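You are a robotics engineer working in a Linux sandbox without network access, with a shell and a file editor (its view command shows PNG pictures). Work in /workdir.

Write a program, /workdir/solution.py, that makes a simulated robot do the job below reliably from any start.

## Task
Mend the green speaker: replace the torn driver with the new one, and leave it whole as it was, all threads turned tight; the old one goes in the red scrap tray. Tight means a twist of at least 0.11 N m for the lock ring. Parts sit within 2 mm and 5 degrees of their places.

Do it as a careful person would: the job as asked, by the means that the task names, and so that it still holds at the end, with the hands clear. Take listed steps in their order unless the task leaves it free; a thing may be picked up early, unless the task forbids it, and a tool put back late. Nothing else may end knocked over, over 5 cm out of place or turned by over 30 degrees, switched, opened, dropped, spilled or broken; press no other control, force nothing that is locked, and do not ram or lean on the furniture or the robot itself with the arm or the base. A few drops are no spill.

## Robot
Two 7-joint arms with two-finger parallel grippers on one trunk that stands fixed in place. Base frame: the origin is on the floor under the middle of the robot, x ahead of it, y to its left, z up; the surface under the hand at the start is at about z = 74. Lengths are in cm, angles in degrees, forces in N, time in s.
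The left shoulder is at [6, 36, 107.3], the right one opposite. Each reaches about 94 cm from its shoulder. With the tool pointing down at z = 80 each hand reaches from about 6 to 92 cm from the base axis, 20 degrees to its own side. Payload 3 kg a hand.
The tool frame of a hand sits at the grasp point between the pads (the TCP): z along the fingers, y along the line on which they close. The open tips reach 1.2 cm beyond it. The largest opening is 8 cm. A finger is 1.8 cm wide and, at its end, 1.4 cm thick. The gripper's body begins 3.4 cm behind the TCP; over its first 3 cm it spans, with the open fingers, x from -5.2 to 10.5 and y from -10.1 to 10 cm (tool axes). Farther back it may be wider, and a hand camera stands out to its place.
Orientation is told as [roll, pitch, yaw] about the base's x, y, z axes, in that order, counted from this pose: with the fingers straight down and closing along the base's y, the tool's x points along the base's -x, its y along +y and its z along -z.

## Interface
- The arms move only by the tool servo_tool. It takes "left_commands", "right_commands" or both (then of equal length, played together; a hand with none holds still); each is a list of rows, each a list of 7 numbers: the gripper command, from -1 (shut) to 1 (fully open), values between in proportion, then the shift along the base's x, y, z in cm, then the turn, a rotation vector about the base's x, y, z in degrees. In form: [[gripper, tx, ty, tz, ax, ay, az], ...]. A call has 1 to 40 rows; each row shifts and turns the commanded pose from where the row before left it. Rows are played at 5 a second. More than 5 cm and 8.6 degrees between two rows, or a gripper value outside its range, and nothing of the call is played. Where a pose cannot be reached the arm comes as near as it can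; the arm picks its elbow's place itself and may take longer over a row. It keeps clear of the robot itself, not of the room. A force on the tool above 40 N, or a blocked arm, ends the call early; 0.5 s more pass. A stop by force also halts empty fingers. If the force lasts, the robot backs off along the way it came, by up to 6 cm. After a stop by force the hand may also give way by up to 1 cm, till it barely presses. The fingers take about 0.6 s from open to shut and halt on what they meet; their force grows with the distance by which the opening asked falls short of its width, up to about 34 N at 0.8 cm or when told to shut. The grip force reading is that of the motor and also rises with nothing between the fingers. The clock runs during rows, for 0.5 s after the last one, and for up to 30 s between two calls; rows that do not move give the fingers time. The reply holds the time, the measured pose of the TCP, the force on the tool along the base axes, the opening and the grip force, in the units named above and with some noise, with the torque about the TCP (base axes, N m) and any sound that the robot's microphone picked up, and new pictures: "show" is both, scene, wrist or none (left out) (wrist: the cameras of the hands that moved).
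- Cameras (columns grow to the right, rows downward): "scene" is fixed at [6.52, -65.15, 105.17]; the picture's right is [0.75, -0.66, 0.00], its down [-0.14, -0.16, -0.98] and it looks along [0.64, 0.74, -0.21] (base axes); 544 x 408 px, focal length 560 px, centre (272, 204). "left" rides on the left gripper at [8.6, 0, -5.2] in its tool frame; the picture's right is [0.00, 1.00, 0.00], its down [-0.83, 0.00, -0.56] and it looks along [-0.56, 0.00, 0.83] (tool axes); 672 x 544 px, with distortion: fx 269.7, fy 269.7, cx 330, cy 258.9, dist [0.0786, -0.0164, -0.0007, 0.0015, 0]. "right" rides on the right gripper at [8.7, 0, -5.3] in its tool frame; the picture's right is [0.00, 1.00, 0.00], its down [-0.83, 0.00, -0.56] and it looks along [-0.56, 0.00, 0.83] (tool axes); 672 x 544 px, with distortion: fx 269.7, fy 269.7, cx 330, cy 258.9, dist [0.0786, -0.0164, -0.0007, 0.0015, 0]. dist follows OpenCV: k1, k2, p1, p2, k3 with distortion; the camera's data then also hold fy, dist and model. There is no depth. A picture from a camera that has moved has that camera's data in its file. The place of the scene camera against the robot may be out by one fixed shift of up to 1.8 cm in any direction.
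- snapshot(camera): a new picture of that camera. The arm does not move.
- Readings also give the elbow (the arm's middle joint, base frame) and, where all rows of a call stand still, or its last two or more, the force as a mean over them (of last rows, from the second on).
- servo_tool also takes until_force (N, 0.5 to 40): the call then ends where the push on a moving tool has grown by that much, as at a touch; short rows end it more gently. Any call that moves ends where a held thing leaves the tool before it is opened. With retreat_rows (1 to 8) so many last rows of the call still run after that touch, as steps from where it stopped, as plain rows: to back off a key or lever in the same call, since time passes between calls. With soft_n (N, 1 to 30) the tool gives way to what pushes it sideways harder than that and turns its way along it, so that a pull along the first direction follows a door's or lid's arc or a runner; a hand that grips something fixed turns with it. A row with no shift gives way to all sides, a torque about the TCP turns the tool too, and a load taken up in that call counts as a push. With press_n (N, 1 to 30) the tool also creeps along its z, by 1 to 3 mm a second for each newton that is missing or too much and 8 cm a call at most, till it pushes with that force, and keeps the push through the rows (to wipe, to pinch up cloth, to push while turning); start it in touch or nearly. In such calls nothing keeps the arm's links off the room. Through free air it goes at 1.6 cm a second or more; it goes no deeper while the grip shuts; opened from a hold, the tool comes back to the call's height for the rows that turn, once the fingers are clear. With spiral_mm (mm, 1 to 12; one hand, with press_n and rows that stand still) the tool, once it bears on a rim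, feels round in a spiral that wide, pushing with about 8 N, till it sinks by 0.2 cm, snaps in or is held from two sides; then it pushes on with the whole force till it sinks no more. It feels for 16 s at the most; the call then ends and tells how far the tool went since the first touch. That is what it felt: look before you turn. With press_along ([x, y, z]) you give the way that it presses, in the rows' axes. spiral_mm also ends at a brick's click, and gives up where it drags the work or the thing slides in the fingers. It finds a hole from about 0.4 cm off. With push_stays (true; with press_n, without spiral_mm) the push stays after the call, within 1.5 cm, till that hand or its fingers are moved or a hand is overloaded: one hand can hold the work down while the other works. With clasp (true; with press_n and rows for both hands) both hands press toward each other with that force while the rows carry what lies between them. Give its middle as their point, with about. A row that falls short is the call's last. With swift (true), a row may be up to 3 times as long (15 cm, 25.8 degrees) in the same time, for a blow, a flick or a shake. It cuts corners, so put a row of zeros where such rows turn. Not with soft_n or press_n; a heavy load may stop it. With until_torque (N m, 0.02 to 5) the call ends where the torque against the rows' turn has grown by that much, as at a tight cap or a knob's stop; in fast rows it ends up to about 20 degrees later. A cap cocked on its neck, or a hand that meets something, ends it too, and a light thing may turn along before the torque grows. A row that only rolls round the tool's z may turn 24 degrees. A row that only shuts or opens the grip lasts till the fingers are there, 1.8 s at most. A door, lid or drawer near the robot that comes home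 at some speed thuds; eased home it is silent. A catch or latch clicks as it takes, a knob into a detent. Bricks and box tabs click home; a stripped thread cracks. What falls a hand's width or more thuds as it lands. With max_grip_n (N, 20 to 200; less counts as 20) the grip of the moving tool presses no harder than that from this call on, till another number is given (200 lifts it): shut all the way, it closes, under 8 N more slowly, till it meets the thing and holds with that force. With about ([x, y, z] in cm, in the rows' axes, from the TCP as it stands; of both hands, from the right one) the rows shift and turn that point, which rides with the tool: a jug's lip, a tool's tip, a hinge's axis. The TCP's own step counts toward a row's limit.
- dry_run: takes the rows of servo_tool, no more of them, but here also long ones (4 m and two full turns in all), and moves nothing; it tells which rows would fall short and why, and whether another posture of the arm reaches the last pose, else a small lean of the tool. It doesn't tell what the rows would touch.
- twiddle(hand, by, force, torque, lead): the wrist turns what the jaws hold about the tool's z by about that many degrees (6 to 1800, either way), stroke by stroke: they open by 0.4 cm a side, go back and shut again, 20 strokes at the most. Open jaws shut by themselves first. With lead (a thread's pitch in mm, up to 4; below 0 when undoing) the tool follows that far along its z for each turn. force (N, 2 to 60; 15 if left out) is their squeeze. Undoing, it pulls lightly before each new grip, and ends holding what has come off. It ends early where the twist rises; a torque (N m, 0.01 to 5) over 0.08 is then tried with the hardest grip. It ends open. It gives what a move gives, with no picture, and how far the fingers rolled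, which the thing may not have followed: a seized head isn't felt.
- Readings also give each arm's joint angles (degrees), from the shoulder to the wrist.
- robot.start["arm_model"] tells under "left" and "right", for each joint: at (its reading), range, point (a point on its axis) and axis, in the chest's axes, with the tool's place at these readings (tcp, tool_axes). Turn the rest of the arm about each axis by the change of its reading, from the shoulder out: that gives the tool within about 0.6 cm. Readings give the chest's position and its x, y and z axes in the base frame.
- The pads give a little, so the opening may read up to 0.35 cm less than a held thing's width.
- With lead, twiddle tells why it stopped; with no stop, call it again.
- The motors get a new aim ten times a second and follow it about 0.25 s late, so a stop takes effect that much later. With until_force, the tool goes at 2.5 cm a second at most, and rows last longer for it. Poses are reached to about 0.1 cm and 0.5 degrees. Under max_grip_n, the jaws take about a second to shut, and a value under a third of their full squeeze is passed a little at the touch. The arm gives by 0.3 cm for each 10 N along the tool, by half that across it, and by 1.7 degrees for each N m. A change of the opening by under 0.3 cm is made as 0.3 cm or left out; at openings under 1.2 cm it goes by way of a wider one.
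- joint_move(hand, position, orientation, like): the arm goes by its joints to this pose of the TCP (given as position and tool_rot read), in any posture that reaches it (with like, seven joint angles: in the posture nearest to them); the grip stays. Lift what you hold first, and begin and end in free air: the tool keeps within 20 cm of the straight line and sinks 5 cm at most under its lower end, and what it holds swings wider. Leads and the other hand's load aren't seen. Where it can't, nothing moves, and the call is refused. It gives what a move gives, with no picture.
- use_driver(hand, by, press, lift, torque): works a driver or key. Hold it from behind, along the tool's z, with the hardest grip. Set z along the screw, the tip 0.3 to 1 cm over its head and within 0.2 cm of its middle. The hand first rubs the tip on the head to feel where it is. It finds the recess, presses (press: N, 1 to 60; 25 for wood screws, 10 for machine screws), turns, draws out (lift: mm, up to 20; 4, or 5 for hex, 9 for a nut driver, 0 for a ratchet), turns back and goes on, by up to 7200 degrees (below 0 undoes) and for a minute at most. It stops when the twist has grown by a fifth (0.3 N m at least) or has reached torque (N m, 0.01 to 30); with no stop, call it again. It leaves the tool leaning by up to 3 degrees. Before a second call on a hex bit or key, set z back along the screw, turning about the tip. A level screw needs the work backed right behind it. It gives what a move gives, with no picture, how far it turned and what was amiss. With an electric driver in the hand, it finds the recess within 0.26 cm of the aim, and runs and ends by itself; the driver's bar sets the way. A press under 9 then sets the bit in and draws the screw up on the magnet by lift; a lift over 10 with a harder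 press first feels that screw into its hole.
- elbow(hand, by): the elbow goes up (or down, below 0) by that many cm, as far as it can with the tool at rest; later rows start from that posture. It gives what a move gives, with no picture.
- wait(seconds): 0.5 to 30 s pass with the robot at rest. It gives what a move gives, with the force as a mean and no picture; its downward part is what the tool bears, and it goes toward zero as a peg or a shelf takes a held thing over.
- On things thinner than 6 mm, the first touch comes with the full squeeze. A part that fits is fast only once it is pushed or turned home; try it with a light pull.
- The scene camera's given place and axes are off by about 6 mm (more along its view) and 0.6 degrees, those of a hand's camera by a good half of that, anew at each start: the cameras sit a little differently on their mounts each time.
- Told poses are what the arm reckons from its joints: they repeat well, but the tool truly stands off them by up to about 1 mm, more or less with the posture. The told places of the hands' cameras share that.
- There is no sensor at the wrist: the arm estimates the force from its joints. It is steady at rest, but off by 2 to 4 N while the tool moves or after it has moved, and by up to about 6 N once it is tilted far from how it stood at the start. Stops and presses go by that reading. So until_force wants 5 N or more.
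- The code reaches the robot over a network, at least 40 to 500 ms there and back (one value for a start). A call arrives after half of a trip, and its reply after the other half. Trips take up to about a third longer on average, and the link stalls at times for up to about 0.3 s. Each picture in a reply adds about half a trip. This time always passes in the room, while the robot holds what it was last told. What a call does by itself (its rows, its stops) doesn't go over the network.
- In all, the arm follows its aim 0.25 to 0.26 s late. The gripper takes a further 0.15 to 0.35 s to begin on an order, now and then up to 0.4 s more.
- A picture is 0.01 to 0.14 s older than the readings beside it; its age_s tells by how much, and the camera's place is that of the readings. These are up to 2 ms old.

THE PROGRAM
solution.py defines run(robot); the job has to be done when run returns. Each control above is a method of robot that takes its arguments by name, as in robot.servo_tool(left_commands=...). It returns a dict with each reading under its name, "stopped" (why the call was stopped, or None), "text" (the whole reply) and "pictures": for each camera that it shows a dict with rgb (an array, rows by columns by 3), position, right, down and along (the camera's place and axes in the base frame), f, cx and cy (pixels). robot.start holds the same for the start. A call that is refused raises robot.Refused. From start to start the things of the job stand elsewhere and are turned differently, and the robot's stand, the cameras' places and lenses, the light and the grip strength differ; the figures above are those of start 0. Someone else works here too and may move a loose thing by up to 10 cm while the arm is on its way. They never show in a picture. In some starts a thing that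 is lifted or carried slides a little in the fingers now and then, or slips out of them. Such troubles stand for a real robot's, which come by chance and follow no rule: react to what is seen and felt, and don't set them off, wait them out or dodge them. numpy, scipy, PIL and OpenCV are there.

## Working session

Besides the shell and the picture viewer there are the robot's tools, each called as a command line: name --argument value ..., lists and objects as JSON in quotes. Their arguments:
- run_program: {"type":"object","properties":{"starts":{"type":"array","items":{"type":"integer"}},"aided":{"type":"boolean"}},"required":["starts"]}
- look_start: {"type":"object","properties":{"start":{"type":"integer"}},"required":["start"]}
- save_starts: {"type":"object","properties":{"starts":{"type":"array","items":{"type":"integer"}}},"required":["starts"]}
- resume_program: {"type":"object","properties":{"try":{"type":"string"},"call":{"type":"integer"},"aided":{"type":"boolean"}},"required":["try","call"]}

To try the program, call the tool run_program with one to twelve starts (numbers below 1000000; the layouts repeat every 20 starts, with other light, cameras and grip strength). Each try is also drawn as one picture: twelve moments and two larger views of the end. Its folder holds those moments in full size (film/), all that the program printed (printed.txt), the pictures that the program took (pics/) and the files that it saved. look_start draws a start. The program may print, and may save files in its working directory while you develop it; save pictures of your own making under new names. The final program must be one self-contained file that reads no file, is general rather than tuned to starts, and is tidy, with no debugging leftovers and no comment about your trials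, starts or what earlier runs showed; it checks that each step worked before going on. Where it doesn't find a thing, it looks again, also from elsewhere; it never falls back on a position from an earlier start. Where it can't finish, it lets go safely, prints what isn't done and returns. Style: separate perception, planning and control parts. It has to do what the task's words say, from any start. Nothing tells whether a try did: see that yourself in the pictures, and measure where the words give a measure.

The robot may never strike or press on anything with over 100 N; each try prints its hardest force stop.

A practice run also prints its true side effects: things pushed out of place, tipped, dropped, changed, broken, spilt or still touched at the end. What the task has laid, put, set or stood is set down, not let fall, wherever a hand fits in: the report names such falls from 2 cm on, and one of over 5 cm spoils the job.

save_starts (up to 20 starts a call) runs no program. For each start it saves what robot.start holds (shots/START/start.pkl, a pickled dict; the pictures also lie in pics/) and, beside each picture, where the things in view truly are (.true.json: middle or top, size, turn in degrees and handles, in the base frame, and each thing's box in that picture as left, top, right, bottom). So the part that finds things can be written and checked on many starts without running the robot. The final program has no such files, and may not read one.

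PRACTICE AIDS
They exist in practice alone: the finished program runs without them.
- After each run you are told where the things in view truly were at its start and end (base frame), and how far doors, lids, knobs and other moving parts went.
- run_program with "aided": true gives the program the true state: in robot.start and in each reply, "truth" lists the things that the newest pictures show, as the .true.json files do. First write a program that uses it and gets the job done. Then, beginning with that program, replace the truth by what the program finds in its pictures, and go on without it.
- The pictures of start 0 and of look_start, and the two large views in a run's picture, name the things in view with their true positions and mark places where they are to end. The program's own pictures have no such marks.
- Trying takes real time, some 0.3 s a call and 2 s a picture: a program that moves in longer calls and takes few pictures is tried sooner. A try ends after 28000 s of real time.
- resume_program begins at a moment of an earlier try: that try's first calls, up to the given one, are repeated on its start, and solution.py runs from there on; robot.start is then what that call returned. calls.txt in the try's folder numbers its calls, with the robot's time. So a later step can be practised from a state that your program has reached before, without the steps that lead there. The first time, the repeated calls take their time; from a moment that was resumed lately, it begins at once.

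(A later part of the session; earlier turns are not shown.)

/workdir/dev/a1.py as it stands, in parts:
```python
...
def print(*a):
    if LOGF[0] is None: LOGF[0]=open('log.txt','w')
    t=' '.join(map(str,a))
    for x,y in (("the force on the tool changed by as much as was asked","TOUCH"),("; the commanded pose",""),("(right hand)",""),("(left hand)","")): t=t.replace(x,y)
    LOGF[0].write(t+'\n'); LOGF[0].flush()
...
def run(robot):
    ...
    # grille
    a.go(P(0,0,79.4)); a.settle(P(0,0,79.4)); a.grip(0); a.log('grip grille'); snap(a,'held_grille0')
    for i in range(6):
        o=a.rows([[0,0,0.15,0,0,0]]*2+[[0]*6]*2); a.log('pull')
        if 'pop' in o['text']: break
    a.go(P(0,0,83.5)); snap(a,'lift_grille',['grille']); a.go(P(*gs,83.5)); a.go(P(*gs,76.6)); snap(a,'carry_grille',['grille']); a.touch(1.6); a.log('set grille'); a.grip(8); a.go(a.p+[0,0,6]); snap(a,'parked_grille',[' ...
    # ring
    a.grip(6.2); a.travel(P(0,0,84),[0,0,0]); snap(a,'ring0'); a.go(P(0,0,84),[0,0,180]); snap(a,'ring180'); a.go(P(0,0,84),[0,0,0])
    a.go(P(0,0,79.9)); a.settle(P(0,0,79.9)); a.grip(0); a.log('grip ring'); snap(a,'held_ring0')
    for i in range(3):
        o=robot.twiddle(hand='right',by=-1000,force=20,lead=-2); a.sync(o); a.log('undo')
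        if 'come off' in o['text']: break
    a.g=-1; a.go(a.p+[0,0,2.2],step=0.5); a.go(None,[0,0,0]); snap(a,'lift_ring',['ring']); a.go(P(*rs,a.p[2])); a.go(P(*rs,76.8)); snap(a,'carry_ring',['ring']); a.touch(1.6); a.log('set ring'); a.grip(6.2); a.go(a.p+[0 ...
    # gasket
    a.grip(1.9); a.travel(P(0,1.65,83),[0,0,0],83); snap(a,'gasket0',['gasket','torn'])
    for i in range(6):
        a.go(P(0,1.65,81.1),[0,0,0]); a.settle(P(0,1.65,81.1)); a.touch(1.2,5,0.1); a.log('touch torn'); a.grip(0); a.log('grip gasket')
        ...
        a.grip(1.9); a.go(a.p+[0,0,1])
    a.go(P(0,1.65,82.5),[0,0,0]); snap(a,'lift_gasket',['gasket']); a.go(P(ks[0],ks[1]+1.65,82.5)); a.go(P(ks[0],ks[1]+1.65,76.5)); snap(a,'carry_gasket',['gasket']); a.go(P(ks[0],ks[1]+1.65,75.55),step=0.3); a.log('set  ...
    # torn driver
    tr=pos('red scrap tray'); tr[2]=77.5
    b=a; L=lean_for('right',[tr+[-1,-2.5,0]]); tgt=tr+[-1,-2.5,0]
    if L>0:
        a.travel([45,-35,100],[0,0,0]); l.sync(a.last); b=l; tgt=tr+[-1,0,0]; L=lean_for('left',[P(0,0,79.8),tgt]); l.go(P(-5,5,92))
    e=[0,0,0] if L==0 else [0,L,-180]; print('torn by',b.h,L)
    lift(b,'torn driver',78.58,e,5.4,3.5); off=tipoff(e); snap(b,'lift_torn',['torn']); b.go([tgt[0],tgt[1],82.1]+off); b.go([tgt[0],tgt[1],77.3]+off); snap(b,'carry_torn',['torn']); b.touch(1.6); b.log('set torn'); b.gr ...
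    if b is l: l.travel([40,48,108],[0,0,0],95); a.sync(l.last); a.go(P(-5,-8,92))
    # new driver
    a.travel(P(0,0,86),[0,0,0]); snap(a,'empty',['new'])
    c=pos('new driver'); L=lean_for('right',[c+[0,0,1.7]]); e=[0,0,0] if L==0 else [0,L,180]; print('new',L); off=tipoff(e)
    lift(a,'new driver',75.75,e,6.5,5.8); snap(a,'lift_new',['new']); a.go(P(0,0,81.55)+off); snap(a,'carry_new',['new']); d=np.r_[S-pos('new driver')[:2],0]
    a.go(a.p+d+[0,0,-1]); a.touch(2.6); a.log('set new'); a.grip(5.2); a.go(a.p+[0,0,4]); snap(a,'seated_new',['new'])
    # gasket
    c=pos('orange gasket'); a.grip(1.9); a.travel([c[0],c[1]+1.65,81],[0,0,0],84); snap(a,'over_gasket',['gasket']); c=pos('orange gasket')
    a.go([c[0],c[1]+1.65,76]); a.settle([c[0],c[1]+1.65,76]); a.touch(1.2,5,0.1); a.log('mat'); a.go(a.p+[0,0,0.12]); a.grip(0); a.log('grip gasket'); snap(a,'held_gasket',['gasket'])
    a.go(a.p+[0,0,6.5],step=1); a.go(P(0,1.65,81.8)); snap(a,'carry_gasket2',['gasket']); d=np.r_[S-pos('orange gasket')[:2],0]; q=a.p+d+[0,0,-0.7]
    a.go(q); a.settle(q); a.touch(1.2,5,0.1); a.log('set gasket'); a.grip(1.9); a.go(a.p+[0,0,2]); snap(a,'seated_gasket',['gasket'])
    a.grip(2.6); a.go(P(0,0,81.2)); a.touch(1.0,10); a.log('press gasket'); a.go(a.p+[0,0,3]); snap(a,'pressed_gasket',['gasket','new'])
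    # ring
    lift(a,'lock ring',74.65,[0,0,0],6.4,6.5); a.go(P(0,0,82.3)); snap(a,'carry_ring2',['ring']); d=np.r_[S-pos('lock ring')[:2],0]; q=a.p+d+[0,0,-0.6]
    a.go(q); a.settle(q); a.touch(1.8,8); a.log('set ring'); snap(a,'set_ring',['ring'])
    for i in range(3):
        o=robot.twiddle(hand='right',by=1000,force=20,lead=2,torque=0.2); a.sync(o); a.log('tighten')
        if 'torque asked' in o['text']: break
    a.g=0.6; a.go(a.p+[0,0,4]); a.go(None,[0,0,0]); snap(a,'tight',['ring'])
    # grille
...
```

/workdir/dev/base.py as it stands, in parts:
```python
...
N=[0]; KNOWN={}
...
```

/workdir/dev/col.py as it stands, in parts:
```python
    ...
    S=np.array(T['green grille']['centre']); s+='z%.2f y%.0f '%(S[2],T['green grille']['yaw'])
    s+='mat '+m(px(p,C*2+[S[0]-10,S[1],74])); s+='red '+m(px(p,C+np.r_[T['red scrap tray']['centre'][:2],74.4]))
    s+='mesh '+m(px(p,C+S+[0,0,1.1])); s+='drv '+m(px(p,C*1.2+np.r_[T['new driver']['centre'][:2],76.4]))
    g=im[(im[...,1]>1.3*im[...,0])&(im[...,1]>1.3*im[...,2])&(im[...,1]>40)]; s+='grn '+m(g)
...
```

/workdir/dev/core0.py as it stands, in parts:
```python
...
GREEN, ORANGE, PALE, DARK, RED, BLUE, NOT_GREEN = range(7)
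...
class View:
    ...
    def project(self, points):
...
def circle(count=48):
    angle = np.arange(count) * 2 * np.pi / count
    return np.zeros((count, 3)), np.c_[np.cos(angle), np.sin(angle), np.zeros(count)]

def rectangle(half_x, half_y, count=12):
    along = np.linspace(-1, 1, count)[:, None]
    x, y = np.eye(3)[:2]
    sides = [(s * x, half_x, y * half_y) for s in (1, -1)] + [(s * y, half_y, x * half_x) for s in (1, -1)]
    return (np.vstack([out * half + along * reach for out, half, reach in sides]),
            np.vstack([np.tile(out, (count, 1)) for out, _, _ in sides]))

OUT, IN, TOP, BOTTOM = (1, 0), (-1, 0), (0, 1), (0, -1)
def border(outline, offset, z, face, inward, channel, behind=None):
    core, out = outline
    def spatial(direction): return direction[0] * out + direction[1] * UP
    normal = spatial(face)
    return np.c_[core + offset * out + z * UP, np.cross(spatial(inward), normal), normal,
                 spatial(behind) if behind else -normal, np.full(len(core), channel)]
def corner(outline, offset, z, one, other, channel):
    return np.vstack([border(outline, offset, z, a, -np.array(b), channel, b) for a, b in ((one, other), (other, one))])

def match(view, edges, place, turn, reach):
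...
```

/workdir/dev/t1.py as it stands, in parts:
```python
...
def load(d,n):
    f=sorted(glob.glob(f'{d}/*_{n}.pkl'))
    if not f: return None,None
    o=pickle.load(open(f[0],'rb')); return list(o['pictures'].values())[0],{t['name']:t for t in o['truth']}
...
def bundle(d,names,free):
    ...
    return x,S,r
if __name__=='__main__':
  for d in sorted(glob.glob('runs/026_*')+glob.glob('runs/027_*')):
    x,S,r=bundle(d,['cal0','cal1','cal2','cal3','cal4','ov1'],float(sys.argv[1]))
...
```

```bash
cd /workdir && cat > dev/t2.py <<'E'
import sys; sys.path.insert(0,'dev')
from t1 import *
import os
D=sorted(glob.glob('runs/026_*')+glob.glob('runs/027_*'))
if not os.path.exists('dev/cal.pkl'):
    pickle.dump({d:bundle(d,['cal0','cal1','cal2','cal3','cal4','ov1'],3)[:2] for d in D},open('dev/cal.pkl','wb'))
CAL=pickle.load(open('dev/cal.pkl','rb'))
I=Rotation.identity()
def fit(d,names,make,x0,sig,place,zoff=0):
    x,S=CAL[d]; V=[]
    for n in names:
        p,T=load(d,n)
        if p is None: return None
        V.append(View(p,x[4:10]))
    base=x[:3]-[0,0,80.1]
    if place: base=np.r_[np.array(T[place]['centre'][:2])+(x[:2]-S[:2]),base[2]]
    x0=np.r_[0,0,x0]; q=x0.copy(); sig=np.r_[1,1,sig]
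    for reach in (6,4,2.5,2.5):
        M=[match(v,make(*q[2:]),base+[*q[:2],0],I,reach) for v in V]
        def res(q,raw=False):
            P=make(*q[2:])[:,:3]+base+[*q[:2],0]
            r=[((v.project(P)-tg)*nw).sum(1)[seen&(b>0.25)] for v,(seen,tg,nw,b,off) in zip(V,M)]
            return r if raw else np.r_[np.concatenate(r),(q-x0)/sig*0.7]
        q=least_squares(res,q,loss='cauchy',f_scale=0.5).x
    return q,np.median(np.abs(np.concatenate(res(q,True))))
C=circle()
def rep(name,*a):
    R=[fit(d,*a) for d in D]; R=[r for r in R if r is not None]
    Q=np.array([r[0] for r in R]); print(name,len(R),'med',np.round(np.median(Q,0),3),'sd',np.round(1.48*np.median(abs(Q-np.median(Q,0)),0),3),'res',np.round(np.median([r[1] for r in R]),2))
if __name__=='__main__':
    rep('ring',['ring0','ring180','held_ring0'],lambda ro,ri,z:np.vstack([border(C,ro,z,TOP,IN,PALE),border(C,ri,z,TOP,OUT,PALE)]),[2.3,1.5,79.7],[1,1,1],None)
    rep('gasket',['gasket0'],lambda ro,ri,z,zb:np.vstack([corner(C,ro,z,TOP,OUT,ORANGE),corner(C,ri,z,TOP,IN,ORANGE),corner(C,ro,zb,BOTTOM,OUT,ORANGE)]),[1.9,1.5,79.4,79.0],[1,1,0.001,1],None)
    rep('driver',['over_new_driver','near_new_driver','held_new_driver'],lambda ro,z,zb,rd,zd:np.vstack([corner(C,ro,z,TOP,OUT,DARK),corner(C,ro,zb,BOTTOM,OUT,DARK),border(circle(24),rd,zd,TOP,IN,ORANGE)]),[1.9,76.36,75.86,0.42,76.3],[1,1,1,1,1],'new driver')
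    rep('dome seated',['seated_new','pressed_gasket','tight'],lambda rd,zd:border(circle(24),rd,zd,TOP,IN,ORANGE),[0.42,78.9],[1,1],None)
    rep('dome torn',['ring0','ring180','gasket0'],lambda rd,zd:border(circle(24),rd,zd,TOP,IN,ORANGE),[0.42,78.9],[1,1],None)
    rep('neck',['empty','lift_torn'],lambda ro,ri,z,zb:np.vstack([corner(C,ro,z,TOP,OUT,NOT_GREEN),corner(C,ri,z,TOP,IN,NOT_GREEN),corner(C,ro,zb,BOTTOM,OUT,NOT_GREEN)]),[1.9,1.5,78.5,77.8],[1,1,.3,.3],None)
    rep('grille',['cal0','cal1','cal2','cal3','cal4'],lambda hx,hy,z:corner(rectangle(hx-0.6,hy-0.6),0.6,z,TOP,OUT,GREEN),[2.8,3.3,80.1],[1,1,1],None)
    rep('box',['empty','seated_new','ring180'],lambda hx,hy,z,zb:np.vstack([corner(rectangle(hx-0.6,hy-0.6),0.6,z,TOP,OUT,GREEN),corner(rectangle(hx-0.6,hy-0.6),0.6,zb,BOTTOM,OUT,GREEN)]),[2.8,3.3,77.8,74.5],[1,1,1,1],None)
    rep('plate',['cal0','cal1','cal2','cal3','cal4'],lambda hx,hy,z:border(rectangle(hx-0.3,hy-0.3),0.3,z,TOP,IN,PALE),[5,7,74.5],[1,1,1],None)
    rep('tray',['ov0','ov1','cal0','cal1'],lambda hx,hy,z,zb:np.vstack([corner(rectangle(hx-0.8,hy-0.8),0.8,z,TOP,OUT,RED),corner(rectangle(hx-0.8,hy-0.8),0.8,zb,BOTTOM,OUT,RED)]),[5,6.5,77,74],[1,1,1,1],'red scrap tray')
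    p,T=load(D[5],'ring0')
    for t in T.values(): print(t)
E
python3 dev/t2.py
```

```text
ring 14 med [ 4.0000e-03 -5.0000e-03  2.3130e+00  1.5570e+00  7.9683e+01] sd [0.009 0.009 0.008 0.009 0.025] res 0.3
gasket 14 med [-2.1000e-02  4.0000e-03  1.9000e+00  1.5130e+00  7.9400e+01  7.8983e+01] sd [0.032 0.017 0.013 0.01  0.    0.009] res 0.09
driver 12 med [-2.9000e-02 -1.9000e-02  1.8920e+00  7.6378e+01  7.5892e+01  3.9500e-01
  7.6178e+01] sd [0.068 0.037 0.013 0.058 0.063 0.01  0.053] res 0.25
dome seated 12 med [-1.2500e-01 -4.0000e-03  3.9000e-01  7.8903e+01] sd [0.33  0.024 0.013 0.449] res 0.34
dome torn 14 med [-3.0000e-03  7.0000e-03  3.9600e-01  7.8733e+01] sd [0.051 0.018 0.026 0.096] res 0.36
neck 13 med [ 7.0000e-03 -3.0000e-03  1.9050e+00  1.5250e+00  7.8420e+01  7.7873e+01] sd [0.034 0.019 0.019 0.015 0.029 0.073] res 0.15
grille 14 med [-4.0000e-03  1.0000e-03  2.7690e+00  3.2680e+00  8.0091e+01] sd [0.009 0.001 0.021 0.017 0.019] res 0.16
box 12 med [-9.0000e-03 -2.0000e-03  2.7750e+00  3.2710e+00  7.7762e+01  7.5031e+01] sd [0.028 0.01  0.112 0.022 0.083 0.377] res 0.15
plate 14 med [2.0000e-03 1.0000e-02 4.9590e+00 6.9530e+00 7.4961e+01] sd [0.009 0.007 0.017 0.025 0.036] res 0.23
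tray 14 med [7.0000e-02 8.6000e-02 4.9350e+00 6.4560e+00 7.6963e+01 7.4249e+01] sd [0.057 0.053 0.048 0.053 0.057 0.131] res 0.29
{'name': 'new driver', 'centre': [63.7, -24.8, 75.3], 'size': [3.8, 3.8, 2.6], 'yaw': 80.0, 'tilt': 0, 'foot_top_z': [74.0, 76.6]}
{'name': 'orange gasket', 'centre': [64.5, -13.0, 79.2], 'size': [3.8, 3.8, 0.4], 'yaw': -90.0, 'tilt': 0, 'foot_top_z': [79.0, 79.4]}
{'name': 'lock ring', 'centre': [64.5, -13.0, 78.9], 'size': [4.6, 4.6, 1.6], 'yaw': -90.0, 'tilt': 0, 'foot_top_z': [78.1, 79.7]}
{'name': 'green grille', 'centre': [54.0, -13.0, 75.1], 'size': [6.6, 5.6, 2.3], 'yaw': -90.0, 'tilt': 0, 'foot_top_z': [74.0, 76.3]}
{'name': 'torn driver', 'centre': [64.5, -13.0, 77.9], 'size': [3.8, 3.8, 2.6], 'yaw': -90.0, 'tilt': 0, 'foot_top_z': [76.6, 79.2]}
{'name': 'scrap', 'top': [72.5, 4.0, 74.4], 'size': [12.4, 9.4], 'yaw': -90.0}
{'name': 'red scrap tray', 'centre': [72.5, 4.0, 75.5], 'size': [13.0, 10.0, 3.0], 'yaw': -90.0, 'tilt': 0, 'foot_top_z': [74.0, 77.0]}
{'name': 'red plug', 'centre': [59.0, 41.8, 74.5], 'size': [1.0, 1.0, 5.0], 'yaw': 0.0, 'tilt': 90, 'foot_top_z': [74.0, 75.0]}
{'name': 'leaflet', 'centre': [99.6, -10.8, 87.3], 'size': [42.0, 19.3, 26.5], 'yaw': -108.0, 'tilt': 0, 'foot_top_z': [74.0, 100.5]}
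{'name': 'slim white plug', 'centre': [61.0, 46.8, 74.4], 'size': [1.2, 0.8, 4.2], 'yaw': 180.0, 'tilt': 90, 'foot_top_z': [74.0, 74.8]}
```

```bash
cd /workdir && cat > dev/t3.py <<'E'
import sys; sys.path.insert(0,'dev')
from t2 import *
d='runs/027_start5'; x,S=CAL[d]; o=np.r_[x[:2],x[2]-80.1]
B=[(-5,5,-7,7,74,75),(-2.8,2.8,-3.3,3.3,75,77.8),(-2.5,2.5,3.3,4.5,75,76.7),(-2.5,2.5,-4.5,-3.3,75,76.7),(-0.35,0.35,-7.5,-4.5,75.6,76.3),(-0.8,0.8,-8.5,-7.5,75.2,76.8)]
B+=[(sx*2.2-.18,sx*2.2+.18,sy*2.7-.18,sy*2.7+.18,77.8,78.4) for sx in(1,-1) for sy in (1,-1)]
out=[]
for n in ['empty','cal2','parked_ring','carry_gasket']:
    p,T=load(d,n); v=View(p,x[4:10]); c=v.project(o+[0,-2,76]); k=2.6
    x0,y0=int(np.clip(c[0]-145,0,672-290)),int(np.clip(c[1]-110,0,544-220))
    im=cv2.resize(p['rgb'][y0:y0+220,x0:x0+290,::-1],None,fx=k,fy=k,interpolation=cv2.INTER_CUBIC)
    for b in B:
        V=np.array([[b[i],b[2+j],b[4+l]] for i in(0,1) for j in(0,1) for l in(0,1)])+o
        for i in range(8):
            for m in (1,2,4):
                if not i&m:
                    q=(v.project(np.linspace(V[i],V[i+m],8))-[x0,y0]+.5)*k-.5; cv2.polylines(im,[np.round(q*8).astype(np.int32)],False,(255,0,255),1,cv2.LINE_AA,3)
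    out.append(im)
cv2.imwrite('view/a.png',np.vstack([np.hstack(out[:2]),np.hstack(out[2:])]))
E
python3 dev/t3.py
```

```text
(no output)
```

View /workdir/view/a.png

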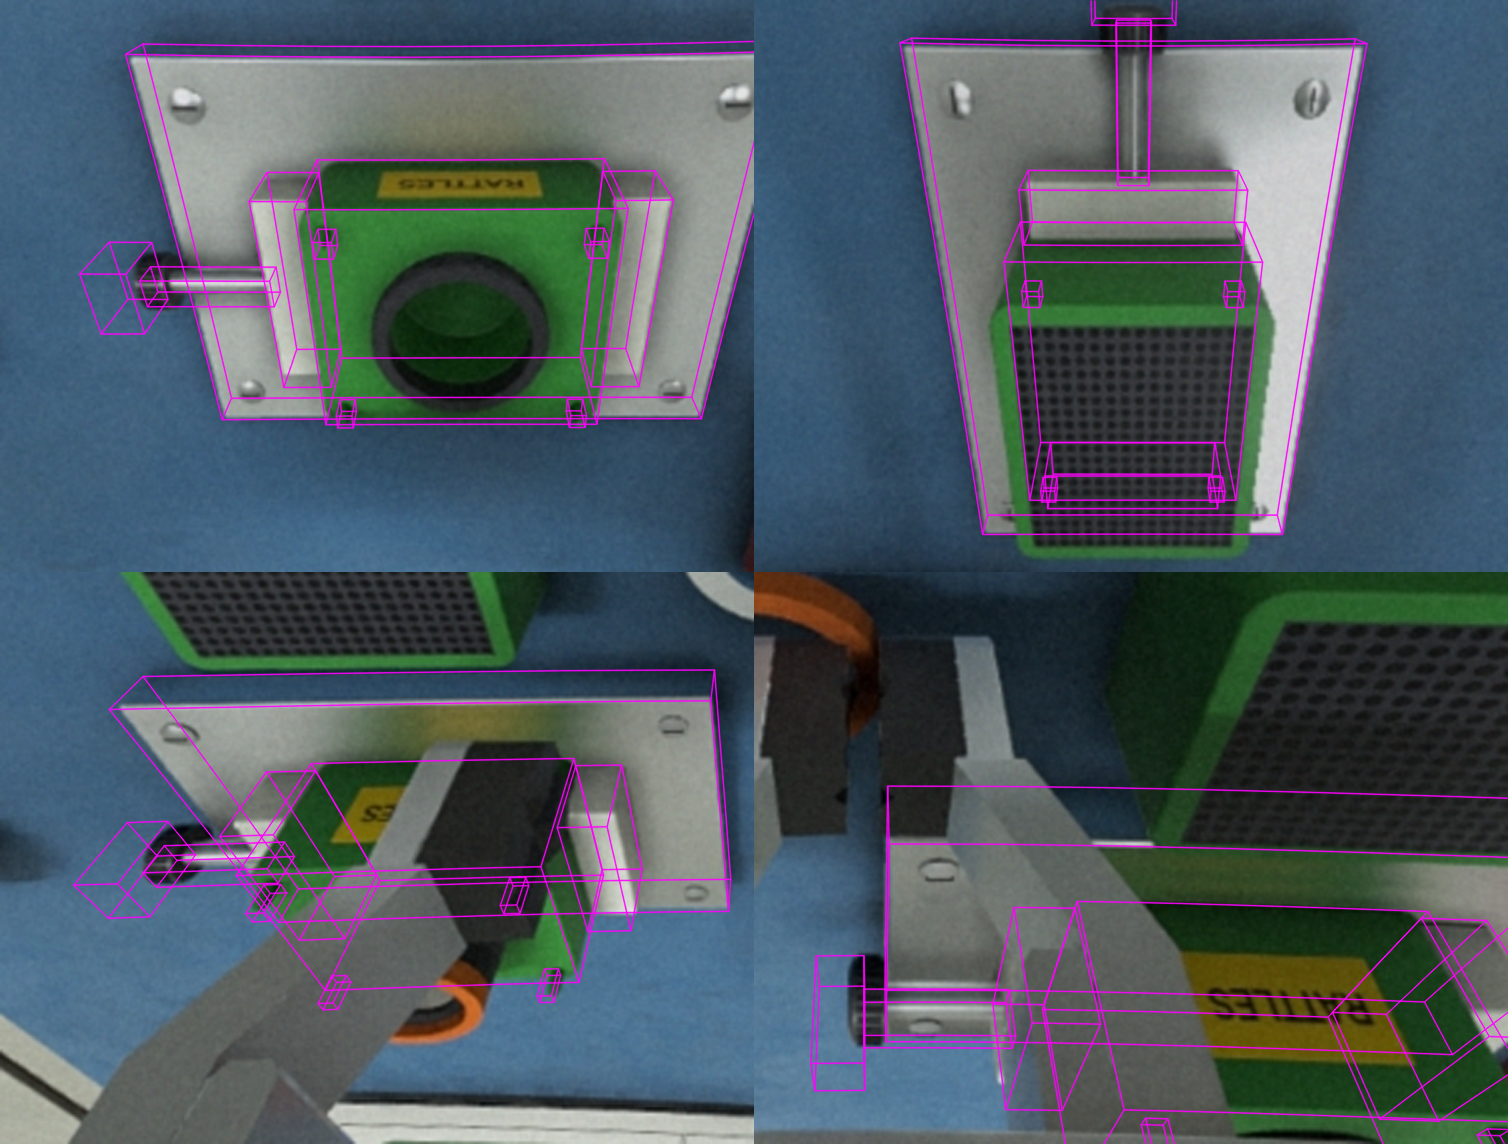

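```bash
cd /workdir && cat > src/1_head.py <<'E'
"""Replace the torn driver of the green speaker.

Grille, lock ring and gasket come off and are parked on the mat, the torn driver goes into the scrap tray,
and the speaker is rebuilt round the new one. Lengths are in cm, angles in degrees, forces in N.
"""
import re
from dataclasses import dataclass
from functools import cached_property

import cv2
import numpy as np
from scipy.optimize import least_squares
from scipy.spatial.transform import Rotation

# ======================================================================================================
# Geometry
# ======================================================================================================

UP = np.array([0.0, 0.0, 1.0])
NOMINAL_TABLE = 74.0

# The hand's frame is the TCP's, turned so that z is up and the camera towards -x when the fingers point down.
TIP = 1.2
CAMERA = np.array([-8.7, 0.0, 5.3])
FINGER_HALF_WIDTH = 0.9
FINGER_LEVELS = (-TIP, 1.0, 3.4)
FINGER_INSIDE = (0.0, 0.0, 1.2)
FINGER_OUTSIDE = (1.4, 1.7, 4.4)


def unit(vector):
    return vector / np.maximum(np.linalg.norm(vector, axis=-1, keepdims=True), 1e-9)


def wrap(angle, period=360.0):
    return (angle + period / 2) % period - period / 2


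def bearing(vector):
    return np.degrees(np.arctan2(vector[1], vector[0]))


def apart(one, other):
    """Horizontal distance between two places."""
    return np.linalg.norm(np.subtract(one, other)[..., :2], axis=-1)


def turned(yaw, pitch=0.0, roll=0.0):
    return Rotation.from_euler("xyz", [roll, pitch, yaw], degrees=True)


def lattice(*axes):
    return np.stack(np.meshgrid(*axes, indexing="ij"), -1).reshape(-1, len(axes)).astype(float)


@dataclass(frozen=True)
class Pose:
    place: np.ndarray
    turn: Rotation

    def __mul__(self, other):
        return Pose(self.apply(other.place), self.turn * other.turn)

    def inv(self):
        return Pose(-self.turn.inv().apply(self.place), self.turn.inv())

    def apply(self, points):
        return np.asarray(points, float) @ self.turn.as_matrix().T + self.place

    def shifted(self, shift):
        return Pose(self.place + shift, self.turn)

    @property
    def axis(self):
        return self.turn.apply(UP)

    @property
    def tilt(self):
        return np.degrees(np.arccos(np.clip(self.axis[2], -1, 1)))

    @property
    def yaw(self):
        return bearing(self.turn.apply([1.0, 0.0, 0.0]))


# ======================================================================================================
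# Models of the things
# ======================================================================================================

GREEN, ORANGE, PALE, DARK, RED = range(5)
OUT, IN, TOP, BOTTOM = (1, 0), (-1, 0), (0, 1), (0, -1)


def circle(count=48):
    """An outline: its core points and the outward direction at each."""
    angle = np.arange(count) * 2 * np.pi / count
    return np.zeros((count, 3)), np.c_[np.cos(angle), np.sin(angle), np.zeros(count)]


def rectangle(half_x, half_y, count=12):
    """An outline of four straight sides that stop short of the corners."""
    along = np.linspace(-0.8, 0.8, count)[:, None]
    x, y = np.eye(3)[:2]
    sides = [(s * x, half_x, y * half_y) for s in (1, -1)] + [(s * y, half_y, x * half_x) for s in (1, -1)]
    return (np.vstack([out * half + along * span for out, half, span in sides]),
            np.vstack([np.tile(out, (count, 1)) for out, _, _ in sides]))


def loop(outline, offset, z):
    core, out = outline
    return core + offset * out + z * UP


def border(outline, offset, z, face, inward, colour, hidden_face=None):
    """Edge elements (point, tangent, face normal, normal that must look away, colour) round a coloured face."""
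    out = outline[1]
    normal, towards, away = (a * out + b * UP for a, b in (face, inward, hidden_face or np.negative(face)))
    return np.c_[loop(outline, offset, z), np.cross(normal, towards), normal, away, np.full(len(out), colour)]


def corner(outline, offset, z, one, other, colour):
    """Edge elements of a square corner, which shows as an outline where just one of its faces is in sight."""
    return np.vstack([border(outline, offset, z, a, np.negative(b), colour, b)
                      for a, b in ((one, other), (other, one))])


def spots(outline, offset, z, colour, present=True):
    """Points (place, colour, sign) at which a colour has to be present, or absent."""
    points = loop(outline, offset, z)
    return np.c_[points, np.full((len(points), 2), (colour, 1 if present else -1))]


@dataclass(frozen=True, eq=False)
class Thing:
    """A rigid shape about its own origin, which for a part is the middle of the band it is gripped by."""
    name: str
    edges: np.ndarray
    spots: np.ndarray
    hull: np.ndarray
    symmetry: float = 0.0   # the turn after which it looks the same; 0 if it is round
    width: float = 0.0      # between the pads
    opening: float = 0.0    # of the fingers on their way to it
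    grip: tuple = (0.0, 0.0, 0.0)   # the TCP's place when it is gripped
    seat: float = 0.0       # the origin's height over the table in the whole speaker

    @cached_property
    def foot(self):
        return -self.hull[:, 2].min()

    @cached_property
    def radius(self):
        return apart(self.hull, 0).max()


def box_hull(half_x, half_y, low, high):
    return lattice(np.linspace(-half_x, half_x, 5), np.linspace(-half_y, half_y, 5), (low, high))


def round_hull(*rims):
    return np.vstack([loop(circle(16), radius, z) for radius, z in rims])


def driver(name):
    return Thing(
        name,
        edges=np.vstack([corner(circle(), 1.89, 0.25, TOP, OUT, DARK), corner(circle(), 1.89, -0.25, BOTTOM, OUT, DARK),
                         border(circle(24), 0.39, 0.05, TOP, IN, ORANGE)]),
        spots=np.vstack([spots(circle(10), 1.6, 0.25, DARK), spots(circle(4), 0.15, 0.1, ORANGE),
                         spots(circle(6), 2.4, 0.0, DARK, False)]),
        hull=round_hull((1.9, 0.25), (1.9, -0.25), (1.5, 0.47), (1.1, -2.13)),
        width=3.7, opening=6.0, grip=(0.0, 0.0, 0.82), seat=4.75)


TORN, NEW = driver("torn driver"), driver("new driver")
GRILLE = Thing(
    "grille",
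    edges=np.vstack([border(rectangle(2.38, 2.88), 0, 1.15, TOP, OUT, GREEN),
                     corner(rectangle(2.77, 3.27, 6), 0, 1.15, TOP, OUT, GREEN)]),
    spots=np.vstack([spots(rectangle(2.6, 3.1, 3), 0, 1.15, GREEN), spots(rectangle(1.9, 2.4, 2), 0, 1.15, DARK)]),
    hull=box_hull(2.8, 3.3, -1.15, 1.15), symmetry=180, width=6.58, opening=8.0, grip=(0.0, 0.0, 0.47), seat=4.95)
RING = Thing(
    "lock ring",
    edges=np.vstack([border(circle(), 2.3, 0.8, TOP, IN, PALE), border(circle(), 1.56, 0.8, TOP, OUT, PALE)]),
    spots=np.vstack([spots(circle(10), 1.93, 0.8, PALE), spots(circle(6), 1.1, 0.8, PALE, False),
                     spots(circle(6), 2.75, 0.8, PALE, False)]),
    hull=round_hull((2.3, 0.8), (2.3, -0.8)), width=4.5, opening=6.4, grip=(0.0, 0.0, 1.0), seat=4.9)
GASKET = Thing(
    "gasket",
    edges=np.vstack([corner(circle(), 1.9, 0.2, TOP, OUT, ORANGE), corner(circle(), 1.51, 0.2, TOP, IN, ORANGE),
                     corner(circle(), 1.9, -0.2, BOTTOM, OUT, ORANGE)]),
    spots=np.vstack([spots(circle(12), 1.7, 0.15, ORANGE), spots(circle(4), 0.9, 0.0, ORANGE, False)]),
    hull=round_hull((1.9, 0.2), (1.9, -0.2)), width=0.42, opening=1.9, grip=(0.0, 1.65, 1.15), seat=5.2)
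TRAY = Thing(
    "scrap tray",
    edges=np.vstack([corner(rectangle(4.94, 6.45), 0, 1.5, TOP, OUT, RED),
                     corner(rectangle(4.94, 6.45), 0, -1.35, BOTTOM, OUT, RED)]),
    spots=np.vstack([spots(rectangle(4.3, 5.8, 3), 0, 1.5, RED), spots(rectangle(5.8, 7.3, 3), 0, 1.5, RED, False)]),
    hull=box_hull(5.0, 6.5, -1.5, 1.5), symmetry=180)
TRAY_WALL = 0.4

# The clamped speaker, about the point of the table under its axis: boxes (x from, to, y from, to, top) and its neck.
PLATE_EDGES = border(rectangle(4.96, 6.96), 0, 0.97, TOP, IN, PALE)
FIXTURE = [(-5.0, 5.0, -7.0, 7.0, 1.0), (-2.5, 2.5, -4.5, 4.5, 2.6), (-0.3, 0.3, -7.0, 0.0, 2.3),
           (-0.6, 0.6, -7.9, -7.0, 2.6), (-2.8, 2.8, -3.3, 3.3, 3.8)]
PEGS = [(x - 0.2, x + 0.2, y - 0.2, y + 0.2, 4.4) for x in (-2.25, 2.25) for y in (-2.75, 2.75)]
NECK_RADIUS, BORE_RADIUS, NECK_TOP, BORE_FLOOR = 1.9, 1.5, 4.5, 1.5


E
cat > src/2_perception.py <<'E'
# ======================================================================================================
# Perception
# ======================================================================================================

# How far a fit may move a pose: along x, y, z, then about them.
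LEVEL = (2.0, 2.0, 0.0, 0.0, 0.0, 15.0)
FREE = (2.0, 2.0, 1.0, 20.0, 20.0, 15.0)
FIXED = (0.0,) * 6
MOUNT_PLAY = (0.4, 0.4, 0.7, 0.4, 0.4, 0.4)
EDGE_STEP = 0.22


class View:
    """A hand camera's picture, with where it was taken from and where the fingers were."""

    def __init__(self, picture, mount, hand, gap):
        self.rgb = cv2.GaussianBlur(picture["rgb"].astype(np.float32), (0, 0), 0.8)
        self.size = np.array(self.rgb.shape[1::-1])
        self.focal = np.array([picture["f"], picture.get("fy", picture["f"])])
        self.centre = np.array([picture["cx"], picture["cy"]])
        self.distortion = picture.get("dist", [0.0] * 5)
        self.told_origin = np.array(picture["position"], float)
        self.told_axes = np.array([picture["right"], picture["down"], picture["along"]], float)
        self.hand, self.gap = hand, gap
        self.remount(mount)

    def remount(self, mount):
        """Correct the camera's told pose by a shift and a turn in its own axes."""
        self.mount = mount
        self.origin = self.told_origin + mount[:3] @ self.told_axes
        self.axes = Rotation.from_rotvec(mount[3:], degrees=True).as_matrix() @ self.told_axes

    @cached_property
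    def contrasts(self):
        """Per colour, a measure linear in brightness, which puts edges where they are."""
        r, g, b = cv2.split(self.rgb)
        return np.array([(2 * g - r - b) / 80, (r - b) / 120, self.rgb.min(2) / 90, -self.rgb.max(2) / 55,
                         (r - g) / 100])

    @cached_property
    def colours(self):
        """Per colour, how much each pixel is of it, from 0 to 1, in light or in shadow."""
        r, g, b = cv2.split(self.rgb)
        warm, yellow = (r - g) / (r + 20), (g - b) / (r + 20)
        return np.clip([(g - np.maximum(r, b)) / (g + 20) / 0.22,
                        np.minimum((warm - 0.1) / 0.2, (yellow - 0.07) / 0.1),
                        (self.rgb.min(2) - 70) / 50,
                        (100 - self.rgb.max(2)) / 35,
                        np.minimum((warm - 0.2) / 0.3, (0.2 - yellow) / 0.1)], 0, 1)

    def project(self, points):
        local = (points - self.origin) @ self.axes.T
        depth = np.maximum(local[..., 2], 0.1)
        x, y = local[..., 0] / depth, local[..., 1] / depth
        k1, k2, p1, p2, k3 = self.distortion
        r2 = np.minimum(x * x + y * y, 3.5)
        radial = 1 + r2 * (k1 + r2 * (k2 + r2 * k3))
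        u = x * (radial + 2 * p1 * y) + p2 * (r2 + 2 * x * x)
        v = y * (radial + 2 * p2 * x) + p1 * (r2 + 2 * y * y)
        return np.stack([u, v], -1) * self.focal + self.centre

    def pixels(self, points):
        """Row and column of each point's pixel, and whether it is in the picture."""
        at = self.project(points)
        whole = np.clip(at + 0.5, 0, self.size - 1).astype(int)
        return whole[..., 1], whole[..., 0], ((at > 4) & (at < self.size - 5)).all(-1)

    def in_sight(self, points):
        """Whether each point is in the picture and not behind a finger."""
        local = self.hand.inv().apply(points)
        clear = self.pixels(points)[2]
        for x in (-FINGER_HALF_WIDTH, 0.0, FINGER_HALF_WIDTH):
            share = (x - CAMERA[0]) / np.maximum(local[:, 0] - CAMERA[0], 1e-3)
            _, y, z = (CAMERA + share[:, None] * (local - CAMERA)).T
            out = np.abs(y) - self.gap / 2
            clear &= ~((share < 1) & (z > -TIP - 0.15) & (out > np.interp(z, FINGER_LEVELS, FINGER_INSIDE) - 0.15)
                       & (out < np.interp(z, FINGER_LEVELS, FINGER_OUTSIDE) + 0.15))
        return clear

    def match_edges(self, edges, pose, reach):
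        """For the edge elements in sight: their indices and normals, and the place, offset and height of the step."""
        points = pose.apply(edges[:, :3])
        tangent, face, away = (pose.turn.apply(edges[:, k:k + 3]) for k in (3, 6, 9))
        sight = unit(self.origin - points)
        index = np.flatnonzero(((face * sight).sum(1) > 0.05) & ((away * sight).sum(1) < 0.05) & self.in_sight(points))
        at = self.project(points[index])
        along = unit(self.project(points[index] + 0.01 * tangent[index]) - at)
        normal = along[:, ::-1] * (-1, 1)
        steps = np.arange(-reach - 2, reach + 2.1, 0.5)
        profile = self.contrast_at(edges[index, 12:].astype(int), at[:, None] + steps[:, None] * normal[:, None])
        rise, offsets = profile[:, 6:] - profile[:, :-6], steps[3:-3]
        best = (rise * (1 - 0.4 * (offsets / reach) ** 2))[:, 1:-1].argmax(1) + 1
        before, peak, after = (rise[np.arange(len(best)), best + k] for k in (-1, 0, 1))
        offset = offsets[best] + np.clip((after - before) / np.maximum(8 * peak - 4 * (before + after), 1e-4), -0.5, 0.5)
        return index, normal, at + offset[:, None] * normal, offset, peak

    def contrast_at(self, colour, at):
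        at = np.clip(at, 0, self.size - 1.001)
        (u, v), (a, b) = np.moveaxis(at.astype(int), -1, 0), np.moveaxis(at % 1, -1, 0)
        c = self.contrasts
        return ((c[colour, v, u] * (1 - a) + c[colour, v, u + 1] * a) * (1 - b)
                + (c[colour, v + 1, u] * (1 - a) + c[colour, v + 1, u + 1] * a) * b)

    def colour_match(self, spot_list, points):
        """How well the picture has the spots' colours at these points (..., spot, 3), from 0 to 1."""
        row, column, inside = self.pixels(points)
        amount = self.colours[spot_list[:, 3].astype(int), row, column]
        return (np.where(spot_list[:, 4] > 0, amount, 1 - amount) * inside).mean(-1)


def fit(edges, views, pose, play, mount_play=FIXED, reaches=(8, 4, 2.5)):
    """Move a pose, and the camera's mount if it has play, till the edges lie on the steps in the pictures."""
    play = np.r_[play, mount_play]
    free = play > 0
    mount = views[0].mount

    def moved(values):
        change = np.zeros(12)
        change[free] = values * play[free]
        if free[6:].any():
            for view in views:
                view.remount(mount + change[6:])
        return Pose(pose.place + change[:3], Rotation.from_rotvec(change[3:6], degrees=True) * pose.turn)

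    def misfit(values, matches):
        points = moved(values).apply(edges[:, :3])
        gaps = np.concatenate([((view.project(points[index]) - target) * normal).sum(1)[step > EDGE_STEP]
                               for view, (index, normal, target, _, step) in zip(views, matches)])
        scale = reach / 5
        return np.r_[np.sign(gaps) * scale * np.sqrt(np.log1p((gaps / scale) ** 2)), 0.7 * values]

    values = np.zeros(free.sum())
    for reach in reaches:
        matches = [view.match_edges(edges, moved(values), reach) for view in views]
        values = least_squares(misfit, values, args=(matches,), method="lm", xtol=1e-4, ftol=1e-4).x
    return moved(values)


def support(edges, views, pose, tolerance=1.2):
    """The share of the edge elements in sight that lie on a step."""
    hits = np.concatenate([(np.abs(offset) < tolerance) & (step > EDGE_STEP)
                           for _, _, _, offset, step in (view.match_edges(edges, pose, 3) for view in views)])
    return hits.sum() / max(len(hits), 30)


def score(thing, views, pose):
    """How sure the pictures make it that the thing has this pose, from 0 to 1."""
    points = pose.apply(thing.spots[:, :3])
    seen = [(view, view.in_sight(points)) for view in views]
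    colour = [view.colour_match(thing.spots[keep], points[keep]) for view, keep in seen if keep.mean() > 0.4]
    return support(thing.edges, views, pose) * np.mean(colour) if colour else 0.0


def level_turns(thing):
    return [turned(yaw) for yaw in (np.arange(0, thing.symmetry, 7.5) if thing.symmetry else [0])]


def search(thing, views, ground, around, radius, turns, step, play, count=6):
    """The best-scoring poses, with their scores, in which the thing could rest on the ground near a place."""
    span = np.arange(-radius, radius + 1e-6, step)
    places = lattice(span, span, [0]) + (around[0], around[1], 0)
    found = []
    for turn in turns:
        hull, points = turn.apply(thing.hull), turn.apply(thing.spots[:, :3])
        places[:, 2] = (ground(places[:, None] + hull) - hull[:, 2]).max(1)
        likeness = sum(view.colour_match(thing.spots, places[:, None] + points) for view in views)
        found += [(likeness[k], Pose(places[k].copy(), turn)) for k in np.argsort(-likeness)[:200]]
    picked = []
    for _, pose in sorted(found, key=lambda item: -item[0]):
        if all(apart(pose.place, other.place) > 1.0 or (pose.turn * other.turn.inv()).magnitude() > 0.4
               for other in picked):
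            picked.append(pose)
            if len(picked) == count:
                break
    fitted = [fit(thing.edges, views, pose, play) for pose in picked]
    return sorted(((score(thing, views, pose), pose) for pose in fitted), key=lambda item: -item[0])


E
cat > dev/h.py <<'E'
import pickle,glob,time,sys,os
src=''.join(open(f).read() for f in sorted(glob.glob('/workdir/src/[0-9]_*.py')))
exec(compile(src,'sol','exec'))
np.set_printoptions(precision=2,suppress=True,linewidth=200)
D=sorted(glob.glob('runs/026_*')+glob.glob('runs/027_*'))
CAL=pickle.load(open('/workdir/dev/cal.pkl','rb'))
NAME={'green grille':GRILLE,'lock ring':RING,'orange gasket':GASKET,'torn driver':TORN,'new driver':NEW,'red scrap tray':TRAY}
def handpose(p):
    A=np.array([p['right'],p['down'],p['along']]); B=np.array([[0,1,0],[.83,0,.56],[.56,0,-.83]]); B=B/np.linalg.norm(B,axis=1)[:,None]
    R=Rotation.from_matrix(A.T@B); return Pose(np.array(p['position'])-R.apply(CAMERA),R)
def gapof(n):
    if any(k in n for k in('held','lift','carry','set_')): return 6.58 if 'grille' in n else 4.5 if 'ring' in n else .42 if 'gasket' in n else 3.7
    if 'peel' in n: return .42
    if 'gasket' in n: return 1.9
    return 8 if ('cal' in n or 'ov' in n[:5] and 'over' not in n or 'grille' in n or 'end' in n) else 6.2 if 'ring' in n or 'tight' in n else 5.4 if 'torn' in n or 'seated' in n else 6.5
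def loadf(f,mount=None):
    o=pickle.load(open(f,'rb')); hand,p=list(o['pictures'].items())[0]; d=os.path.dirname(f)
    x,S=CAL[d] if d in CAL else (np.zeros(12),np.zeros(3))
    v=View(p,x[4:10] if mount is None else mount,handpose(p),gapof(os.path.basename(f))); v.side=hand
    T={}
    for t in o['truth']:
        if t['name'] in NAME:
            th=NAME[t['name']]; c=np.array(t['centre'])+(x[:3]-S)
            if th in (TORN,NEW): c[2]+=0.83
            if th is GRILLE and t['tilt']==0: c[2]=t['foot_top_z'][0]+1.15+(x[2]-S[2])
            T[th]=(Pose(c,turned(t['yaw']+90)),t['tilt'])
    return v,T
def load(d,n,mount=None):
    f=sorted(glob.glob(f'{d}/*_{n}.pkl'))
    return loadf(f[0],mount) if f else (None,None)
def draw(v,items,f=None):
    im=np.ascontiguousarray(v.rgb[...,::-1]).astype(np.uint8)
    for th,pose in items:
        i,n,t,o,s=v.match_edges(th.edges,pose,3); P=v.project(pose.apply(th.edges[i,:3]))
        for q,ok in zip(P,(abs(o)<1.2)&(s>EDGE_STEP)): cv2.circle(im,tuple(np.round(q).astype(int)),1,(0,255,255) if ok else (255,0,255),-1)
    if f: cv2.imwrite(f,im)
    return im
E
cat > dev/t4.py <<'E'
exec(open('dev/h.py').read())
from collections import defaultdict
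R=defaultdict(list)
for d in D:
    for f in sorted(glob.glob(d+'/*.pkl')):
        n=os.path.basename(f)[3:-4]
        th=GRILLE if 'grille' in n or n=='end' or n[:3]=='cal' else RING if 'ring' in n or n=='tight' else GASKET if 'gasket' in n else TORN if 'torn' in n else NEW if 'new' in n else None
        if th is None: continue
        v,T=loadf(f)
        if v.side=='left' or th not in T or T[th][1]>2: continue
        p=fit(th.edges,[v],T[th][0],LEVEL if th.symmetry else LEVEL[:5]+(0,))
        R[n].append((score(th,[v],p),support(th.edges,[v],p),*(p.place-T[th][0].place)[:2]))
for n,r in R.items():
    r=np.array(r); print(f'{n:20s}',len(r),'score',np.percentile(r[:,0],[0,50]),'sup',np.percentile(r[:,1],[0,50]),'err',np.median(r[:,2:],0),abs(r[:,2:]).max(0))
E
time python3 dev/t4.py
```

```text
cal0                 14 score [0.96 1.  ] sup [1. 1.] err [0.01 0.  ] [0.02 0.02]
cal1                 14 score [0.94 1.  ] sup [0.94 1.  ] err [-0.  0.] [0.01 0.03]
cal2                 14 score [0.71 0.99] sup [1. 1.] err [-0.    0.01] [0.02 0.02]
cal3                 14 score [0.83 1.  ] sup [1. 1.] err [ 0. -0.] [0.02 0.01]
cal4                 14 score [0.99 1.  ] sup [1. 1.] err [-0.01 -0.  ] [0.01 0.01]
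held_grille0         14 score [0.54 0.84] sup [0.6  0.89] err [-0.04 -0.  ] [0.12 0.1 ]
lift_grille          14 score [0.58 0.79] sup [0.61 0.81] err [-0.03 -0.01] [0.21 0.06]
carry_grille         14 score [0.48 0.74] sup [0.48 0.75] err [-0.06 -0.03] [0.19 0.07]
parked_grille        14 score [1. 1.] sup [1. 1.] err [ 0.01 -0.01] [0.09 0.06]
ring0                14 score [0.86 0.9 ] sup [0.92 0.93] err [-0.01  0.  ] [0.06 0.03]
ring180              14 score [0.64 0.72] sup [0.78 0.85] err [ 0.02 -0.01] [0.05 0.04]
held_ring0           14 score [0.77 0.88] sup [0.83 0.92] err [-0.02 -0.01] [0.08 0.06]
lift_ring            13 score [0.68 0.9 ] sup [0.69 0.98] err [-0.06 -0.03] [0.17 0.07]
carry_ring           13 score [0.62 0.86] sup [0.65 0.93] err [-0.07 -0.01] [0.14 0.07]
parked_ring          13 score [0.98 0.99] sup [0.98 0.99] err [-0.01  0.01] [0.08 0.09]
gasket0              14 score [0.1  0.94] sup [0.18 1.  ] err [-0.03  0.01] [0.47 0.06]
parked_gasket        14 score [0.19 0.9 ] sup [0.36 0.9 ] err [ 0.   -0.02] [0.46 0.08]
over_torn_driver     6 score [0.34 0.69] sup [0.53 0.74] err [-0.02  0.  ] [0.06 0.06]
near_torn_driver     6 score [0.2  0.56] sup [0.4  0.69] err [-0.02 -0.01] [0.08 0.04]
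held_torn_driver     6 score [0.16 0.53] sup [0.32 0.64] err [-0.05 -0.05] [0.08 0.07]
lift_torn            6 score [0.35 0.72] sup [0.58 0.79] err [-0.05 -0.02] [0.11 0.06]
carry_torn           5 score [0.29 0.44] sup [0.5  0.56] err [-0.02 -0.01] [0.08 0.03]
parked_torn          5 score [0.49 0.85] sup [0.72 0.92] err [-0.05 -0.02] [0.06 0.06]
over_new_driver      13 score [0.68 0.79] sup [0.87 0.94] err [-0.03 -0.02] [0.07 0.06]
near_new_driver      13 score [0.57 0.64] sup [0.79 0.86] err [-0.01 -0.02] [0.08 0.07]
held_new_driver      12 score [0.55 0.64] sup [0.62 0.82] err [-0.01 -0.01] [0.11 0.08]
lift_new             12 score [0.61 0.8 ] sup [0.65 0.88] err [-0.04 -0.01] [0.15 0.07]
carry_new            12 score [0.53 0.79] sup [0.63 0.89] err [-0.05 -0.02] [0.15 0.1 ]
seated_new           12 score [0.6  0.66] sup [0.69 0.74] err [-0.01 -0.03] [0.09 0.06]
over_gasket          12 score [0.77 0.93] sup [0.77 0.93] err [ 0.   -0.02] [0.07 0.1 ]
held_gasket          12 score [0.81 0.98] sup [0.9  0.98] err [-0.03 -0.  ] [0.16 0.08]
carry_gasket2        11 score [0.93 0.98] sup [0.93 0.98] err [-0.06  0.02] [0.16 0.05]
seated_gasket        12 score [0.84 0.93] sup [0.9 1. ] err [-0.06  0.  ] [0.12 0.04]
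pressed_gasket       12 score [0.91 0.94] sup [0.97 1.  ] err [ 0. -0.] [0.04 0.06]
over_lock_ring       14 score [0.93 0.99] sup [0.96 0.99] err [-0.   -0.01] [0.08 0.08]
near_lock_ring       14 score [0.91 0.98] sup [0.96 1.  ] err [-0.01 -0.02] [0.11 0.1 ]
held_lock_ring       14 score [0.75 0.94] sup [0.77 0.97] err [-0.05 -0.05] [0.11 0.07]
carry_ring2          12 score [0.77 0.95] sup [0.79 0.99] err [-0.05 -0.06] [0.09 0.08]
set_ring             11 score [0.52 0.9 ] sup [0.53 0.98] err [-0.03 -0.05] [0.12 0.09]
tight                11 score [0.87 0.9 ] sup [0.91 0.93] err [-0.05 -0.  ] [0.11 0.03]
over_green_grille    12 score [1. 1.] sup [1. 1.] err [-0.   -0.01] [0.08 0.06]
near_green_grille    12 score [0.94 0.99] sup [0.94 0.99] err [-0.04 -0.03] [0.13 0.06]
held_green_grille    12 score [0.59 0.78] sup [0.6  0.78] err [-0.02 -0.01] [0.16 0.07]
carry_grille2        12 score [0.55 0.82] sup [0.55 0.85] err [-0.04 -0.03] [0.11 0.09]
set_grille           11 score [0.   0.79] sup [0.   0.79] err [-0.   -0.02] [0.12 0.08]
end                  11 score [0. 1.] sup [0. 1.] err [-0.    0.01] [0.04 0.02]
lift_gasket          4 score [0.85 0.94] sup [0.85 0.97] err [-0.01 -0.02] [0.07 0.06]
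carry_gasket         3 score [0.84 0.96] sup [0.84 0.96] err [-0.09  0.01] [0.12 0.07]
real	0m42.416s
user	0m40.406s
sys	0m1.743s
```

```bash
cd /workdir && python3 - <<'E'
s=open('src/2_perception.py').read()
old=s[s.index("        warm, yellow ="):s.index("    def project")]
new='''        high, low = self.rgb.max(2), self.rgb.min(2)
        warm, yellow, grey = (r - g) / (r + 20), (g - b) / (r + 20), (0.3 - (high - low) / (high + 20)) / 0.12
        return np.clip([(g - np.maximum(r, b)) / (g + 20) / 0.2,
                        np.minimum((warm - 0.1) / 0.2, (yellow - 0.07) / 0.1),
                        np.minimum((low - 55) / 40, grey),
                        np.minimum((125 - high) / 40, grey),
                        np.minimum((warm - 0.2) / 0.3, (0.2 - yellow) / 0.1)], 0, 1)

'''
open('src/2_perception.py','w').write(s.replace(old,new))
E
cat > dev/t4.py <<'E'
exec(open('dev/h.py').read())
from collections import defaultdict
R=defaultdict(list); bad=[]
for d in D:
    for f in sorted(glob.glob(d+'/*.pkl')):
        n=os.path.basename(f)[3:-4]
        th=GRILLE if 'grille' in n or n=='end' or n[:3]=='cal' else RING if 'ring' in n or n=='tight' else GASKET if 'gasket' in n else TORN if 'torn' in n else NEW if 'new' in n else None
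        if th is None: continue
        v,T=loadf(f)
        if v.side=='left' or th not in T or T[th][1]>2: continue
        p=fit(th.edges,[v],T[th][0],LEVEL if th.symmetry else LEVEL[:5]+(0,)); s=score(th,[v],p)
        R[th.name].append(s)
        if s<0.52:
            im=draw(v,[(th,p)]); c=v.project(p.place).astype(int); x,y=np.clip(c-100,0,[472,344]); im=cv2.resize(im[y:y+200,x:x+200],(300,300)); cv2.putText(im,f'{d[14:]} {n} {s:.2f}',(3,15),0,0.5,(0,255,255)); bad.append((s,im))
for n,r in R.items(): print(n,len(r),np.percentile(r,[0,5,20,50]))
bad=[b[1] for b in sorted(bad,key=lambda b:b[0])][:15]; print(len(bad))
while len(bad)%5: bad.append(bad[0]*0)
cv2.imwrite('view/a.png',np.vstack([np.hstack(bad[i:i+5]) for i in range(0,len(bad),5)]))
E
time python3 dev/t4.py
```

```text
grille 196 [0.   0.58 0.79 1.  ]
lock ring 157 [0.52 0.71 0.82 0.92]
gasket 94 [0.1  0.81 0.91 0.94]
torn driver 34 [0.18 0.25 0.5  0.7 ]
new driver 74 [0.56 0.66 0.74 0.81]
13
real	0m46.283s
user	0m42.484s
sys	0m3.316s
```

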